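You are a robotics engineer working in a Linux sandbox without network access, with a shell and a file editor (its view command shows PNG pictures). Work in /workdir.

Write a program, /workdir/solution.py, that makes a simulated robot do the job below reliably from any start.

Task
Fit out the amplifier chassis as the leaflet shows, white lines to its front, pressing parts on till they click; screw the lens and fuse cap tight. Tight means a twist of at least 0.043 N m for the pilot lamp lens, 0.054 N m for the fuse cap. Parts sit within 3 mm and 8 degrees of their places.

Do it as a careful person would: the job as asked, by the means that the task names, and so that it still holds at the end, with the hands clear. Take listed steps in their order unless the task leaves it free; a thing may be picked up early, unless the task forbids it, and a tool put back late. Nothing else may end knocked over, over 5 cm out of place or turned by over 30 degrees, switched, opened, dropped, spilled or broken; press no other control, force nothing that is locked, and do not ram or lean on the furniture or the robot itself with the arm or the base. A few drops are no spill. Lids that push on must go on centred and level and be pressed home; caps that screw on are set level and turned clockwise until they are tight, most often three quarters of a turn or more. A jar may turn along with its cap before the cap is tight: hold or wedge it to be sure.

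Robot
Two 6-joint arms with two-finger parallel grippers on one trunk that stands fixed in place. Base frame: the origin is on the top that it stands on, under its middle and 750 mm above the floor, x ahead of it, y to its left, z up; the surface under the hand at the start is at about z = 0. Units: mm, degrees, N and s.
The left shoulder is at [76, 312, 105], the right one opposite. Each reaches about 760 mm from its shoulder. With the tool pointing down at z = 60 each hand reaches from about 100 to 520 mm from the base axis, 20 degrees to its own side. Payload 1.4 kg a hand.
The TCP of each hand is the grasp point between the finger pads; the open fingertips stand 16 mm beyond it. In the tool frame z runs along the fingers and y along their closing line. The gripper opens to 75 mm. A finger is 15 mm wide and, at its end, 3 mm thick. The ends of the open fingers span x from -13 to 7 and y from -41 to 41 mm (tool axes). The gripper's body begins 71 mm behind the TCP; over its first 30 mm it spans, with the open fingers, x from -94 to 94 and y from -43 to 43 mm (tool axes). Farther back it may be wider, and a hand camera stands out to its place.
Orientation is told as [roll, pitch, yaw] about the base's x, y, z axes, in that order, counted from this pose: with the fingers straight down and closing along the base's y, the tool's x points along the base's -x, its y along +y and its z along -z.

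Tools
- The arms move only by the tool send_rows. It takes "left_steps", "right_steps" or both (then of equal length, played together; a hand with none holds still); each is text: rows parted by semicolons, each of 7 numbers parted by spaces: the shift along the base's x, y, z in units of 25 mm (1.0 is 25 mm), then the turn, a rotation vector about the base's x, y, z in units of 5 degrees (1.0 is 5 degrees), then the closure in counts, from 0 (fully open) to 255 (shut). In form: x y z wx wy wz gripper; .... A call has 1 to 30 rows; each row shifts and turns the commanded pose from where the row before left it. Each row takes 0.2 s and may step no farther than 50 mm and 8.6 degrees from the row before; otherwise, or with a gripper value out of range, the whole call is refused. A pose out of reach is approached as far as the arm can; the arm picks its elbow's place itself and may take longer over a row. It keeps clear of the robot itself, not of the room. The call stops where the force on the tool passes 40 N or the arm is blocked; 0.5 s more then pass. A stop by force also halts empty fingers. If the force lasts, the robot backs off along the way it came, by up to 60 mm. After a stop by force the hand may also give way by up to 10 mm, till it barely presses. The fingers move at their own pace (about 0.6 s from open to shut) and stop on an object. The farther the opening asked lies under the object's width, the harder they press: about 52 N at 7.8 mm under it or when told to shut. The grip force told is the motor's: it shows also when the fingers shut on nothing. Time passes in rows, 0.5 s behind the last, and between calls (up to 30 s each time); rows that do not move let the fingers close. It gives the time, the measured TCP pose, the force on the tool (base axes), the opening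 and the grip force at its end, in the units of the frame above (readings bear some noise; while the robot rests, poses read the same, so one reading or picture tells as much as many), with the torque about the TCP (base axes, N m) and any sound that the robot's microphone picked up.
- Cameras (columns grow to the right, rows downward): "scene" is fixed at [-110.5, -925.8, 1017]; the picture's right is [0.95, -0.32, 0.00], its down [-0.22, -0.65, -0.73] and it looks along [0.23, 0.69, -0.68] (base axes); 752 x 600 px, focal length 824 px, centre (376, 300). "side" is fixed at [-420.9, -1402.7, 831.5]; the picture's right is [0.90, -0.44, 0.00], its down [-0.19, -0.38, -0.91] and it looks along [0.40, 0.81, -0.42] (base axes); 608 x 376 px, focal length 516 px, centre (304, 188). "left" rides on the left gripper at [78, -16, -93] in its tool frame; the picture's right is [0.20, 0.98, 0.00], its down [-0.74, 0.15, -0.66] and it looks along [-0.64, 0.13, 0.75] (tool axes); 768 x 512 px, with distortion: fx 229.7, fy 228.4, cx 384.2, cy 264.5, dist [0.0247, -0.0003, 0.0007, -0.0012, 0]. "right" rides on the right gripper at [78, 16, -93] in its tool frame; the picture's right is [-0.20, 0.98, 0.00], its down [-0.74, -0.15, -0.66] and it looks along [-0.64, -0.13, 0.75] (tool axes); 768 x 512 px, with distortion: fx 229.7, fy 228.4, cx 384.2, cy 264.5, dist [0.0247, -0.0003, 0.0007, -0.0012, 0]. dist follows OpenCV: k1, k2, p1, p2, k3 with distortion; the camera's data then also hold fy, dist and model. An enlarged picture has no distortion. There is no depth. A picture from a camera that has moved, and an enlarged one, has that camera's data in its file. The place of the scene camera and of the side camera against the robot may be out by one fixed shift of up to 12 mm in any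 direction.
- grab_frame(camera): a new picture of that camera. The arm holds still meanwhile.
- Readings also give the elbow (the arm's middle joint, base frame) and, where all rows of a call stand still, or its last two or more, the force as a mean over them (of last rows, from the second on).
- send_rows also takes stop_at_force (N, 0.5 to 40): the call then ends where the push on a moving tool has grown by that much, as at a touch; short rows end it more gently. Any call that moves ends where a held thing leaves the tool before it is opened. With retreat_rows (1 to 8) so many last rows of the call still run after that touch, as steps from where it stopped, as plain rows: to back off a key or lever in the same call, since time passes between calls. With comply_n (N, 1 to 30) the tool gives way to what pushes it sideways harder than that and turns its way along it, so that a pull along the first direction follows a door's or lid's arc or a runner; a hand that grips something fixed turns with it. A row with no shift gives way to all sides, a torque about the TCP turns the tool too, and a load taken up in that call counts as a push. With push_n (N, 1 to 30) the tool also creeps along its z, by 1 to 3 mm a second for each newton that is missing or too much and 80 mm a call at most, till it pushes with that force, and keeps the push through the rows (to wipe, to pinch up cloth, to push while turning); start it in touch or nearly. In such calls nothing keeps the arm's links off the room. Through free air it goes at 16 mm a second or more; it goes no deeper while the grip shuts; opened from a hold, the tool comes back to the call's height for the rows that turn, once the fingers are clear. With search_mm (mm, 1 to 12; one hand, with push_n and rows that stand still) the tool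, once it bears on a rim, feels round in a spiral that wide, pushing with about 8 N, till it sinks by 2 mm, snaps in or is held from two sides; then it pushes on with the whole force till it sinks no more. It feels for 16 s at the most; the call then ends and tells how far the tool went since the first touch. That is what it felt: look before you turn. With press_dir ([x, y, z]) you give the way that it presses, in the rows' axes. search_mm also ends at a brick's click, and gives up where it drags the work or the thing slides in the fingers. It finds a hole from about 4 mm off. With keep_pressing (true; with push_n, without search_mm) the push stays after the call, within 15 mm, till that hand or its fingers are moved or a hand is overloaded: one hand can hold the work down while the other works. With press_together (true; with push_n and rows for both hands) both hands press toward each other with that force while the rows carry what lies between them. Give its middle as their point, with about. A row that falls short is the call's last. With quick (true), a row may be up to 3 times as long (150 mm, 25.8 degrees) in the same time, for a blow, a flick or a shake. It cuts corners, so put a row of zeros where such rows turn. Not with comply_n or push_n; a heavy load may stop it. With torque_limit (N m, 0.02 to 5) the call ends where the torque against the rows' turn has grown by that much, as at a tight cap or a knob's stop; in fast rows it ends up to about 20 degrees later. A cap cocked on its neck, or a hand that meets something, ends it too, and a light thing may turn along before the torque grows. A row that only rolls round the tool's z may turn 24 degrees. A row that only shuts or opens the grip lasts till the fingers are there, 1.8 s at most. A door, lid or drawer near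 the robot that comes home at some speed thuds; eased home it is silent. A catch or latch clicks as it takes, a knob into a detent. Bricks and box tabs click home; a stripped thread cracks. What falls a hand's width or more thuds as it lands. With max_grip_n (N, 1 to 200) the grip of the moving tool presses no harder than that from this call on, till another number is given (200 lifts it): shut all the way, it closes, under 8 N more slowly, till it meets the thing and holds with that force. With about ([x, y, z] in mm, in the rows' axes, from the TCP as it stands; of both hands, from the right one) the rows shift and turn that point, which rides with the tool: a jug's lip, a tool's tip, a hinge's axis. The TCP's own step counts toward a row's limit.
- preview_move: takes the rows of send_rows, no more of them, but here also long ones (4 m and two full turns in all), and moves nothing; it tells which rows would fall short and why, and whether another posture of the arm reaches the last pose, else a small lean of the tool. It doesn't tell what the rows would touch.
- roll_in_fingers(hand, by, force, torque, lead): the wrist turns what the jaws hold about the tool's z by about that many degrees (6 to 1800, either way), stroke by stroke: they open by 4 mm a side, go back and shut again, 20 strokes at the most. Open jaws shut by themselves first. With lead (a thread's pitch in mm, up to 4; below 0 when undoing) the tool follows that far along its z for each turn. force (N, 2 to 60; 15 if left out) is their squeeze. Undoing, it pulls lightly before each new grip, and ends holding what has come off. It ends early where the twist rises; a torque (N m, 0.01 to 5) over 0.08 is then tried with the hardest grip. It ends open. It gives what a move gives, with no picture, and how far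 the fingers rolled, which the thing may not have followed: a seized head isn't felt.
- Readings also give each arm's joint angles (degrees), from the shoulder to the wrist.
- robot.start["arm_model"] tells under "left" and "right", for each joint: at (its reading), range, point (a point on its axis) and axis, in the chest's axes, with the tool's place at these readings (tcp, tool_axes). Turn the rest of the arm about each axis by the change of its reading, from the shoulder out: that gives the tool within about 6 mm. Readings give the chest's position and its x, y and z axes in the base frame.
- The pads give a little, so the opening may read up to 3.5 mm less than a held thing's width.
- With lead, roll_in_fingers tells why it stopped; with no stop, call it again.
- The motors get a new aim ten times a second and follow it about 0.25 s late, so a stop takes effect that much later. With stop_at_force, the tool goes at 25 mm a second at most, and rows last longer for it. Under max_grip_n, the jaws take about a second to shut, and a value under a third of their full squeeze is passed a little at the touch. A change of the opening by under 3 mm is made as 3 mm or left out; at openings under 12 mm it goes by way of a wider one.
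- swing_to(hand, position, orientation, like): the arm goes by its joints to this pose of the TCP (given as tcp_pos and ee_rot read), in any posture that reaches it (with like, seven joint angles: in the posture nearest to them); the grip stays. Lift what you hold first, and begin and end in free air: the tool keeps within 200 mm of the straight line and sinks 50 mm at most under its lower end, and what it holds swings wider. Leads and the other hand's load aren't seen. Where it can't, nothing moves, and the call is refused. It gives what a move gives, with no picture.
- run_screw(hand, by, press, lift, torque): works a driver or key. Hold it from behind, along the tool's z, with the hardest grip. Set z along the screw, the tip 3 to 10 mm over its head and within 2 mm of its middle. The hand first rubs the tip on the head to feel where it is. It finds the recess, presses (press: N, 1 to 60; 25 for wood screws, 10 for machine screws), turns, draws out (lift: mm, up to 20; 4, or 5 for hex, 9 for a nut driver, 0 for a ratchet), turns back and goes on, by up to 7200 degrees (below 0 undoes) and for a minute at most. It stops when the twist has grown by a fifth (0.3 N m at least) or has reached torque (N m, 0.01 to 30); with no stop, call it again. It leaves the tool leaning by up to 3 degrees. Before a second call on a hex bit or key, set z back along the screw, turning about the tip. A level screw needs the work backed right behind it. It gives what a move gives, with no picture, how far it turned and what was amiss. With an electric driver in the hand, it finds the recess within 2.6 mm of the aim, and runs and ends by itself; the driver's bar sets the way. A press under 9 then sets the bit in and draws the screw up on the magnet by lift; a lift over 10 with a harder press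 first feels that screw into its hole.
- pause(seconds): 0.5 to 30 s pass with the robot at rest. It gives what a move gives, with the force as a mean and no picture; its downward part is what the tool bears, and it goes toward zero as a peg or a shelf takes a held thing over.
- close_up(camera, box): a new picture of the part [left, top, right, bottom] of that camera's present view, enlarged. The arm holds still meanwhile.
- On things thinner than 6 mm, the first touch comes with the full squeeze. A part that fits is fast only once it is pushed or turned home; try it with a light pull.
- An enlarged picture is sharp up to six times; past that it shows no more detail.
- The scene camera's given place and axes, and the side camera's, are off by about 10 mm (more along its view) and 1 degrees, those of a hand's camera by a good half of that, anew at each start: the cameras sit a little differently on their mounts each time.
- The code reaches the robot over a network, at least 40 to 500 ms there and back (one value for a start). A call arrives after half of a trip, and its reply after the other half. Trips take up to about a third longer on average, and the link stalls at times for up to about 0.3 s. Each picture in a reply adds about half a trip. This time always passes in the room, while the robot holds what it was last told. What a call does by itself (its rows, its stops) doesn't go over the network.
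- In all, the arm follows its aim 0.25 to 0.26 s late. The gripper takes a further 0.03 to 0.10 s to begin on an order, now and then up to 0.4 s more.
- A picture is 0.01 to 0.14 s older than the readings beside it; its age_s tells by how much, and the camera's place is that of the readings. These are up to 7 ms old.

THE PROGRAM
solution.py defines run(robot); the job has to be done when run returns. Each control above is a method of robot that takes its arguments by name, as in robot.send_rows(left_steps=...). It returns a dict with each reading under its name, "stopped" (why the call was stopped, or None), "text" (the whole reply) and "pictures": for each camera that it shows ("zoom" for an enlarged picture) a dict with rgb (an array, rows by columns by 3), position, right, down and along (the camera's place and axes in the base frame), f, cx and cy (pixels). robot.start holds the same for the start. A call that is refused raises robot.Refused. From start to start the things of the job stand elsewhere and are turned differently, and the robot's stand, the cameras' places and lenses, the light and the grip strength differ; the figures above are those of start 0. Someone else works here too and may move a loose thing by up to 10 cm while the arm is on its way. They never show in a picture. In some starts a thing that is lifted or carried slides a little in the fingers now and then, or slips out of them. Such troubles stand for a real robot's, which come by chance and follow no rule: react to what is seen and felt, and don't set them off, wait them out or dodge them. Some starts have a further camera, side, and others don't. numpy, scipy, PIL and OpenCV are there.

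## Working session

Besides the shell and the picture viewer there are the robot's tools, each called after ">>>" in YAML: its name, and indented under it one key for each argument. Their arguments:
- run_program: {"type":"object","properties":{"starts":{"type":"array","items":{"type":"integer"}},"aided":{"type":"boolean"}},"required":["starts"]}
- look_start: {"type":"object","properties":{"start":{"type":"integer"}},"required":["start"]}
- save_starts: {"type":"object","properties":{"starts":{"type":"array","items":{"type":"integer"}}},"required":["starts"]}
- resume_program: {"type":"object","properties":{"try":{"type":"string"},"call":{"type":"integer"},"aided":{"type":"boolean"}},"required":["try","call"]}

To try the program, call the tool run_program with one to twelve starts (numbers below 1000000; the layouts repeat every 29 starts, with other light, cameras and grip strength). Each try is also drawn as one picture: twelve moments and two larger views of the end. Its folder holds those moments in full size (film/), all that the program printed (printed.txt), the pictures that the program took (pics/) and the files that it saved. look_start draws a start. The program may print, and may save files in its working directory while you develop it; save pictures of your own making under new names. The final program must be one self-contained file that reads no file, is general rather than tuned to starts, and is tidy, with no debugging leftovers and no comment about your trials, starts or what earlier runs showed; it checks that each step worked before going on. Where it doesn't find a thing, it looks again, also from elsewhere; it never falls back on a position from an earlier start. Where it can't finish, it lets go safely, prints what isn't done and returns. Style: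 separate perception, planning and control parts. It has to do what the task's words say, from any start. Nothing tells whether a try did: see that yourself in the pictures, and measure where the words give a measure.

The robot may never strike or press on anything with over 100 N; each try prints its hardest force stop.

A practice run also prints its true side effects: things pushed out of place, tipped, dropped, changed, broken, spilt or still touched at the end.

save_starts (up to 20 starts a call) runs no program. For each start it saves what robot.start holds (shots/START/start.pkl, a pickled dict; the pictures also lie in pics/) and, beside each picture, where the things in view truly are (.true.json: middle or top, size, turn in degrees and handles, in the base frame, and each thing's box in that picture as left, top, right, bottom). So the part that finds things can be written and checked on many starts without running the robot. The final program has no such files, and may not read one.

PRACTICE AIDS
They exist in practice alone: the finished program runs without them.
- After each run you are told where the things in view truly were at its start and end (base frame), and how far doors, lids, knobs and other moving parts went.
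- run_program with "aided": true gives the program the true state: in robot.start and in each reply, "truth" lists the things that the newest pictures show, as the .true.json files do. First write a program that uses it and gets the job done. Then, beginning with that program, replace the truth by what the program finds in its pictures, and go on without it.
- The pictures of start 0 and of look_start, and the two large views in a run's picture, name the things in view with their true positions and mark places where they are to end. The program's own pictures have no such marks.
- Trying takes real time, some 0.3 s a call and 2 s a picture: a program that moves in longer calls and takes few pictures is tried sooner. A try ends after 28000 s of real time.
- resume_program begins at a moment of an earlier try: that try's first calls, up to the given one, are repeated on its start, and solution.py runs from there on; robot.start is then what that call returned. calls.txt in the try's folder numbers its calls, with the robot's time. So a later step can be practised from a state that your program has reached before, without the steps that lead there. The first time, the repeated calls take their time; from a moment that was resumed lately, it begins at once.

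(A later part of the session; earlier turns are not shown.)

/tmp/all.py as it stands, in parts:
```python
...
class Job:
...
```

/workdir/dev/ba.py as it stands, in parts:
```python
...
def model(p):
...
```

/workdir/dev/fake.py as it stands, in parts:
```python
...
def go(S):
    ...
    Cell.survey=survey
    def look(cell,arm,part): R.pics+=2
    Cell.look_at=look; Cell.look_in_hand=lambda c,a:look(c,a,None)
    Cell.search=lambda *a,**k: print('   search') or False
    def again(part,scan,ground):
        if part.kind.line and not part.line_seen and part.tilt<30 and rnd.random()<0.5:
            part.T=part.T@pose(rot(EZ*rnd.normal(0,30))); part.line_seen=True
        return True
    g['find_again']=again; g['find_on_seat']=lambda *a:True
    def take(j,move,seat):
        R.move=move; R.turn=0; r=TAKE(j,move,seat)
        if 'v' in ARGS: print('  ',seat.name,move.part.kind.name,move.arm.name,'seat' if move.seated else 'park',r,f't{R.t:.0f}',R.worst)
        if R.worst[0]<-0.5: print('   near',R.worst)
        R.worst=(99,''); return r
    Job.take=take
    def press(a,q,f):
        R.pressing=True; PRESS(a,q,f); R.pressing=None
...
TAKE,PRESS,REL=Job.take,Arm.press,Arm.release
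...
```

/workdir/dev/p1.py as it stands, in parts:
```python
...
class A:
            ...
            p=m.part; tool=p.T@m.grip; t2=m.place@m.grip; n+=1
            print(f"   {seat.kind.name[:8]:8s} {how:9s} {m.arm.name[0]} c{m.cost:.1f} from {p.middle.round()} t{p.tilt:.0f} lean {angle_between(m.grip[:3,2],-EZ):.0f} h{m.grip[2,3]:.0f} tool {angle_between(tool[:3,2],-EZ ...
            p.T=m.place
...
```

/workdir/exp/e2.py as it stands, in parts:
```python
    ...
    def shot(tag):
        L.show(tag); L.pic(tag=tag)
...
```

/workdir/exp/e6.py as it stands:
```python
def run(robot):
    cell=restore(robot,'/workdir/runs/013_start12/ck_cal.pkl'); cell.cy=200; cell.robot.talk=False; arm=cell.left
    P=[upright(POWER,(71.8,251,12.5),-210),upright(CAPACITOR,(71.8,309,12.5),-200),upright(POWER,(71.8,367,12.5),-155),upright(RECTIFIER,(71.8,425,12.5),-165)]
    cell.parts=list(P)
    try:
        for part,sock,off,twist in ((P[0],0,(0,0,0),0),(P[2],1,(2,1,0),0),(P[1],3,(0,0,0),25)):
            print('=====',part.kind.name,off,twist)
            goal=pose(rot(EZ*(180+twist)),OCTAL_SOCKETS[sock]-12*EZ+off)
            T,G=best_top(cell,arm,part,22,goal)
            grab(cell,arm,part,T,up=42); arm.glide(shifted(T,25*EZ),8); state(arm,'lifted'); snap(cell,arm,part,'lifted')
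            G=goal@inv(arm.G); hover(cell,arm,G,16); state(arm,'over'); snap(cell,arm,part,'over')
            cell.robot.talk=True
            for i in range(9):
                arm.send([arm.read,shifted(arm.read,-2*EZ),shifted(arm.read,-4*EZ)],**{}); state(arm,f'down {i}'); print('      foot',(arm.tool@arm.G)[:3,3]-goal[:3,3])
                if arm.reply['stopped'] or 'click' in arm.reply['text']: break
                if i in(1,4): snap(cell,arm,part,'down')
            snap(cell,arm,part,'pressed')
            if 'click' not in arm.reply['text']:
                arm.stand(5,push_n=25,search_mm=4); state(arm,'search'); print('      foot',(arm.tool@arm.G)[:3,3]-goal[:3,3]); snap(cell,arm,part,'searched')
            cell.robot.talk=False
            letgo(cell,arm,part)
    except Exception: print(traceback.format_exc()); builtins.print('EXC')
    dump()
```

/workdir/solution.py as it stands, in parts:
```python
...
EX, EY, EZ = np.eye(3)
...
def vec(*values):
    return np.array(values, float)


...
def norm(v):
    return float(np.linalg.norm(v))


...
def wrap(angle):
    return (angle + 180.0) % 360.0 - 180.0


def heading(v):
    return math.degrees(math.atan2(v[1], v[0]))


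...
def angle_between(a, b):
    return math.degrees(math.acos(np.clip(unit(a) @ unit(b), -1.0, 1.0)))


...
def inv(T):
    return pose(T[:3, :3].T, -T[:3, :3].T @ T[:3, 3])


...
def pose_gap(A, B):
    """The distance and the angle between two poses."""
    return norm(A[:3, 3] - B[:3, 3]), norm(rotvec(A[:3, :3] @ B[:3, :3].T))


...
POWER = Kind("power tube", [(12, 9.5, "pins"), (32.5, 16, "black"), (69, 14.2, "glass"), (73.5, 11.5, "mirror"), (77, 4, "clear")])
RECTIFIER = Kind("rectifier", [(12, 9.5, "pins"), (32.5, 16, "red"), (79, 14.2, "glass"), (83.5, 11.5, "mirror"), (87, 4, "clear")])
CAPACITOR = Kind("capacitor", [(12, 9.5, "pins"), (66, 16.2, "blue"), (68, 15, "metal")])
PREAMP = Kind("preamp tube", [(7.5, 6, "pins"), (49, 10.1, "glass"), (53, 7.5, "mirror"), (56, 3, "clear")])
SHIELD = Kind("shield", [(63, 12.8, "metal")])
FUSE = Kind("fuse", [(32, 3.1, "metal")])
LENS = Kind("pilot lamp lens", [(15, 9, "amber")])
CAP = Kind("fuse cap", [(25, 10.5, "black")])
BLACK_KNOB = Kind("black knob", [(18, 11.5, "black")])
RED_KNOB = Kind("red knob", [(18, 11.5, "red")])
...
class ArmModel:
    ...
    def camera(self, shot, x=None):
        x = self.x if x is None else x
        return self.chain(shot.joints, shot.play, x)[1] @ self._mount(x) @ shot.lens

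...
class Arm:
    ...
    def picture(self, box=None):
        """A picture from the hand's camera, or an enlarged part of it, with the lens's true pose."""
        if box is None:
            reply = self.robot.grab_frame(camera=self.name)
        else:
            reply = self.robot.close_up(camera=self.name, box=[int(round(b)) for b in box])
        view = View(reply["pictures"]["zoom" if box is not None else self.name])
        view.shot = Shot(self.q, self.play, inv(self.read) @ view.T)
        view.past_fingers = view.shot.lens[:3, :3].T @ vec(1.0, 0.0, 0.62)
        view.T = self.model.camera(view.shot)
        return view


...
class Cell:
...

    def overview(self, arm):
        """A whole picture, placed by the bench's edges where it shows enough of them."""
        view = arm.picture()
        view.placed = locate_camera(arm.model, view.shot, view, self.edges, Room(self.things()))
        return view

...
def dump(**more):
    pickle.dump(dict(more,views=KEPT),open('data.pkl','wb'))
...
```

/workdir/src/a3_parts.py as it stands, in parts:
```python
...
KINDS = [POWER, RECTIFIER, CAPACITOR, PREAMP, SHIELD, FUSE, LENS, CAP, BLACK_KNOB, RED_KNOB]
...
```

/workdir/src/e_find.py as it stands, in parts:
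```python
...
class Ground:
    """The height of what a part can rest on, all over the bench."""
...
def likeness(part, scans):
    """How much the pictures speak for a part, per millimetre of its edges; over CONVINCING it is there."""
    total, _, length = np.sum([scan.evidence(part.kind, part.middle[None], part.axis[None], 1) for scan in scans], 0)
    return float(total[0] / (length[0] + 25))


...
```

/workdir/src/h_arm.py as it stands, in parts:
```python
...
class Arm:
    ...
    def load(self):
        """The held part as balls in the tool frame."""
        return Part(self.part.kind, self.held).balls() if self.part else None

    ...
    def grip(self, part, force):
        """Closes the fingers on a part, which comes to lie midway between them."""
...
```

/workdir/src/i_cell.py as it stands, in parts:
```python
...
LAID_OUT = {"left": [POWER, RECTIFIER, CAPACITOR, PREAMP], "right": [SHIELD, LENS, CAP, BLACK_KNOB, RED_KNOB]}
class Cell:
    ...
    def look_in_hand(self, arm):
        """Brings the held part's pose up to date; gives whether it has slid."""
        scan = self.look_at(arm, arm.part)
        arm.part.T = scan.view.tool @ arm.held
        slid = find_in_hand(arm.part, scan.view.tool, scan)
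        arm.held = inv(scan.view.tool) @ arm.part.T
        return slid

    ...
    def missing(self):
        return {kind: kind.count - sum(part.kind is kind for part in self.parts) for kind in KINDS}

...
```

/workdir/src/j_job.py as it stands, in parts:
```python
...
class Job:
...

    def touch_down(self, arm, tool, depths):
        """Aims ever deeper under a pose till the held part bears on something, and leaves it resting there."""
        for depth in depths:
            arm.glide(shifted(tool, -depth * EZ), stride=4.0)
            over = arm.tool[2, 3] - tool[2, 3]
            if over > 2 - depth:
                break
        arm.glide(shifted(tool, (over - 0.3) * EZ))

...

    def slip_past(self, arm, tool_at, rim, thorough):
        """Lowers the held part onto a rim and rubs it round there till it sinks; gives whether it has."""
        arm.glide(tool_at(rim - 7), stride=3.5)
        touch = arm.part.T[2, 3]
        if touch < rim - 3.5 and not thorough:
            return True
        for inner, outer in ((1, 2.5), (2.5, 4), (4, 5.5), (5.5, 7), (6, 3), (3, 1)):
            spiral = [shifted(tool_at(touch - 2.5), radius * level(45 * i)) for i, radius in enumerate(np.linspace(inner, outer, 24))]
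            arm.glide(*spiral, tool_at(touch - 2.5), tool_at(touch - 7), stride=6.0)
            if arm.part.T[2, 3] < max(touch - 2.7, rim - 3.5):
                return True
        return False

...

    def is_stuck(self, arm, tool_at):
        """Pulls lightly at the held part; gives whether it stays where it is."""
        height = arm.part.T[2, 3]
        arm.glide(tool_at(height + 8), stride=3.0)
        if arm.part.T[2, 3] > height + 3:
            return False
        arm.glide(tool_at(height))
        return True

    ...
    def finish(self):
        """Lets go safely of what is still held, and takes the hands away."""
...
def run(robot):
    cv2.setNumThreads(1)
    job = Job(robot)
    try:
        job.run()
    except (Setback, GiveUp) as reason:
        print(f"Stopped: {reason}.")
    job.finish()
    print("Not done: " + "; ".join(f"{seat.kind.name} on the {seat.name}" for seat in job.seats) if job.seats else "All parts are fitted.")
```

```bash
cd /workdir; cat > exp/h.py <<'EOF'

# ---------------------------------------------------------------- development harness
import resource, pickle, time, builtins, traceback, os
np.set_printoptions(precision=1,suppress=True,linewidth=190)
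_out=open('log.txt','w'); _pk=open('views.pkl','wb')
START=int(os.getcwd().split('start')[-1]) if 'start' in os.getcwd() else 0
CYS={0:100,1:200,2:100,3:200,4:200,5:200,6:200,7:50,8:100,9:200,10:100,11:150,12:200,13:200,14:150,15:50,16:100,17:100,18:150,19:200,20:200,21:200,22:200,23:150,24:100,25:100,26:100,27:50,28:150}
NAMES={POWER:'power',RECTIFIER:'rect',CAPACITOR:'filter',PREAMP:'preamp',SHIELD:'tube sh',FUSE:'mains',LENS:'pilot',CAP:'fuse cap',BLACK_KNOB:'ampl',RED_KNOB:'ampl'}
class H: t=0; calls=0; truth=[]; n=0; job=None; loud=False; t0=time.time()
def log(*a): builtins.print(f'{H.calls:4d} {H.t:5.0f}',*[re.sub(' +',' ',str(x)).replace('[ ','[') if isinstance(x,np.ndarray) else x for x in a],file=_out,flush=True)
def print(*a): log('PRINT',*a); builtins.print(*a)
def usage(): r=resource.getrusage(0); return f'cpu {r.ru_utime+r.ru_stime:.0f} mem {r.ru_maxrss//1024} real {time.time()-H.t0:.0f}'
class Spy:
    def __init__(s,robot): s.robot=robot; s.start=robot.start; s.Refused=robot.Refused
    def __getattr__(s,n):
        f=getattr(s.robot,n)
        def g(**k):
            H.calls+=1
            try: r=f(**k)
            except s.Refused as e: log('   REFUSED',str(e)[:300]); raise
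            H.t=r.get('t',H.t)
            if r.get('truth'): H.truth=r['truth']
            if n not in('grab_frame','close_up'):
                x=' | '.join(l for l in r['text'].split('\n') if not l.startswith(('left_','right_','chest','t:','truth')) and l.strip())
                if x: log('   >',x[:260])
            return r
        return g
def true_of(part):
    ts=[(vec(*t['centre'])-(259.3,CYS[START%29],0),t) for t in H.truth if t['name'].startswith(NAMES[part.kind]) and 'centre' in t]
    if not ts: return None
    p,t=min(ts,key=lambda x:norm(x[0]-part.middle)); return p,t['yaw']-90,t['tilt']
def tell(part):
    s=f"{part.kind.name[:9]} {re.sub(' +',' ',str(part.middle))} t{part.tilt:.1f}"+(f" l{heading(part.T[:3,0]):.0f}{'' if part.line_seen else '?'}" if part.kind.line else ''); t=true_of(part)
    if t and norm(t[0]-part.middle)<25: s+=f" | err {re.sub(' +',' ',str(part.middle-t[0]))} t{t[2]}"+(f" dl{wrap(heading(part.T[:3,0])-t[1]):.0f}" if part.kind.line and t[2]<30 else '')
    return s
def keep(view,tag,**more):
    d={k:v for k,v in view.__dict__.items() if k!='rgb'}; H.n+=1
    d.update(more,tag=tag,n=H.n,call=H.calls,shot=dict(view.shot.__dict__),truth=H.truth,jpg=cv2.imencode('.jpg',view.rgb[...,::-1],[cv2.IMWRITE_JPEG_QUALITY,95])[1],
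             parts=[(p.kind.name,p.T.copy(),p.line_seen,p.fitted) for p in H.job.cell.parts])
    pickle.dump(d,_pk); _pk.flush(); return f'#{H.n}'
class _P(pickle.Pickler):
    def persistent_id(s,o):
        if isinstance(o,Spy): return 'robot'
        if isinstance(o,Kind): return 'kind:'+o.name
        if isinstance(o,Ground): return 'ground'
        if isinstance(o,type) and globals().get(o.__name__) is o and o.__module__==Spy.__module__: return o.__name__
class _U(pickle.Unpickler):
    def persistent_load(s,n):
        if n.startswith('kind:'): return next(k for k in KINDS if k.name==n[5:])
        return s.spy if n=='robot' else Ground() if n=='ground' else globals()[n]
def checkpoint(): _P(open(f'ck_{H.calls}.pkl','wb')).dump((H.calls,H.job))
def restore(robot,path):
    u=_U(open(path,'rb')); u.spy=Spy(robot); H.calls,H.job=u.load(); return H.job
def hook(owner,name):
    def deco(f):
        old=owner[name] if isinstance(owner,dict) else getattr(owner,name)
        def new(*a,**k): return f(old,*a,**k)
        owner.__setitem__(name,new) if isinstance(owner,dict) else setattr(owner,name,new)
    return deco
def st(arm):
    r=arm.reply; T=arm.tool; A=arm.aimed
    s=f"F{vec(*r[arm.name+'_force'])} Mz{r[arm.name+'_moment'][2]:.2f} gap{arm.gap:.1f} g{r[arm.name+'_gripper_force']:.0f} aim{A[:3,3]-T[:3,3]}"
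    return re.sub(' +',' ',(f"foot{arm.part.T[:3,3]} t{arm.part.tilt:.1f} " if arm.part else f"tcp{T[:3,3]} ")+s).replace('[ ','[')
G=globals()
@hook(Cell,'scan_of')
def _(old,cell,arm,whole,view,target,without=None):
    s=old(cell,arm,whole,view,target,without); s.tag=keep(view,'scan',arm=arm.name,target=target,placed=whole.placed,without=next((i for i,p in enumerate(cell.parts) if p is without),None))
    s.tag+=('' if whole.placed else ' unplaced')+f' cam{norm(whole.eye-arm.model.camera(whole.shot)[:3,3]):.1f}'; return s
@hook(Cell,'overview')
def _(old,cell,arm):
    T=arm.tool; v=old(cell,arm); d=arm.tool[:3,3]-T[:3,3]
    if norm(d)>1.5 and not cell.unseen[arm.name]: log('   model moved',d)
    return v
@hook(G,'find_again')
def _(old,part,scan,ground):
    m=part.middle; r=old(part,scan,ground); log('  again',scan.tag,r,f'moved {norm(part.middle-m):.1f} like {likeness(part,[scan]):.2f}',tell(part)); pickle.dump(dict(tag='result',n=H.n,kind=part.kind.name,T=part.T),_pk); return r
@hook(G,'find_in_hand')
def _(old,part,tool,scan):
    m=part.middle; r=old(part,tool,scan); log('  inhand',scan.tag,'SLID' if r else '','by',part.middle-m,f'like {likeness(part,[scan]):.2f}',tell(part)); pickle.dump(dict(tag='result',n=H.n,kind=part.kind.name,T=part.T),_pk); return r
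@hook(G,'find_on_seat')
def _(old,part,scan):
    r=old(part,scan); log('  onseat',scan.tag,r,f'like {likeness(part,[scan]):.2f}',tell(part)); pickle.dump(dict(tag='result',n=H.n,kind=part.kind.name,T=part.T),_pk); return r
@hook(Cell,'survey')
def _(old,cell,arm):
    n=len(cell.parts); old(cell,arm); log('SURVEY',arm.name,arm.model.x[:6],'missing',{k.name:c for k,c in cell.missing().items() if c and (k in LAID_OUT[arm.name] or k is FUSE)},usage())
    for p in cell.parts[n:]: log('    ',tell(p),f'sc{p.score:.0f}')
@hook(Cell,'search')
def _(old,cell,kind,near,*a,**k):
    log(' SEARCH',kind.name,near); before=list(cell.parts); r=old(cell,kind,near,*a,**k); log(' searched',r,[tell(p) for p in cell.parts if p not in before]); return r
@hook(Job,'fill')
def _(old,job,seat):
    checkpoint(); log('SEAT',seat.name,seat.kind.name,usage()); old(job,seat)
@hook(Job,'take')
def _(old,job,m,seat):
    tool=m.part.T@m.grip; log(' TAKE',m.arm.name,'SEAT' if m.seated else 'park',f"c{m.cost:.1f}",m.part.middle,f"t{m.part.tilt:.0f} lean{angle_between(m.grip[:3,2],-EZ):.0f} h{m.grip[2,3]:.0f} gap{m.gap:.0f} tool{angle_between(tool[:3,2],-EZ):.0f}>{angle_between((m.place@m.grip)[:3,2],-EZ):.0f} to",m.place[:3,3],f't{angle_between(m.place[:3,2],EZ):.0f}')
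    r=old(job,m,seat); log('  taken',r,st(m.arm) if r else ''); return r
@hook(Arm,'grip')
def _(old,arm,part,force):
    T=arm.tool; old(arm,part,force); log('  grip moved',arm.tool[:3,3]-T[:3,3],st(arm))
@hook(Arm,'release')
def _(old,arm,gap):
    T=arm.tool; s=st(arm); old(arm,gap); log('  release',s,'moved',arm.tool[:3,3]-T[:3,3])
@hook(Arm,'press')
def _(old,arm,q,force): old(arm,q,force); log('  press',force,st(arm),'CLICK' if arm.clicked else '')
@hook(Arm,'twist')
def _(old,arm,poses,torque):
    T=arm.tool; r=old(arm,poses,torque); log('  twist',f'{len(poses)*6} got {-heading((arm.tool@inv(T))[:3,0])%360:.0f}',r,st(arm)); return r
@hook(Arm,'glide')
def _(old,arm,*poses,**k):
    old(arm,*poses,**k)
    if H.loud: log('    glide',len(poses),st(arm))
@hook(Arm,'settle')
def _(old,arm,T,*a):
    d=pose_gap(arm.tool,T); n=H.calls; loud,H.loud=H.loud,False; old(arm,T,*a); H.loud=loud; e=pose_gap(arm.tool,T)
    if max(e)>1.2 or H.loud: log(f'    settle {d[0]:.1f}/{d[1]:.1f} > {e[0]:.1f}/{e[1]:.1f} in {H.calls-n}')
for _n in('slip_past','touch_down','is_stuck'):
    @hook(Job,_n)
    def _(old,job,*a,_n=_n):
        H.loud=True
        try: r=old(job,*a)
        finally: H.loud=False
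        log('  '+_n,r); return r
@hook(Job,'sweep')
def _(old,*a): r=old(*a); log('  sweep',r); return r
@hook(Cell,'travel')
def _(old,cell,arm,goal,gap=None):
    t=H.t; old(cell,arm,goal,gap); d=pose_gap(arm.tool,arm.model.tool(goal))
    if d[0]>5 or H.t-t>14: log(f'   travel off {d[0]:.1f}/{d[1]:.1f} {H.t-t:.0f}s',arm.q,goal)
SUBSETS=None
def run(robot):
    cv2.setNumThreads(1); job=H.job=Job(Spy(robot))
    try:
        if SUBSETS: job.seats=[job.seats[i] for i in SUBSETS[START//29%len(SUBSETS)]]
        try: job.run()
        except (Setback,GiveUp) as reason: print(f"Stopped: {reason}.")
        job.finish(); print('LEFT',[s.name for s in job.seats],usage())
    except Exception: log(traceback.format_exc()); builtins.print('EXC')
EOF
cat > b.sh <<'EOF'
#!/bin/sh
# ./b.sh NAME: src + logging harness + exp/NAME.py ; ./b.sh alone: the deliverable
if [ -z "$1" ]; then cat src/*.py > solution.py; else cat src/*.py exp/h.py exp/$1.py > solution.py; fi; python -c "import ast;ast.parse(open('solution.py').read())"
EOF
cat > exp/x1.py <<'EOF'
SUBSETS=[[0,1,2],[4,5,7,8],[10,11,12],[13,14,15,16]]
EOF
./b.sh x1; mkdir -p /tmp/t && cd /tmp/t && python -c "exec(open('/workdir/solution.py').read())"; cd /workdir
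```

```text
(no output)
```

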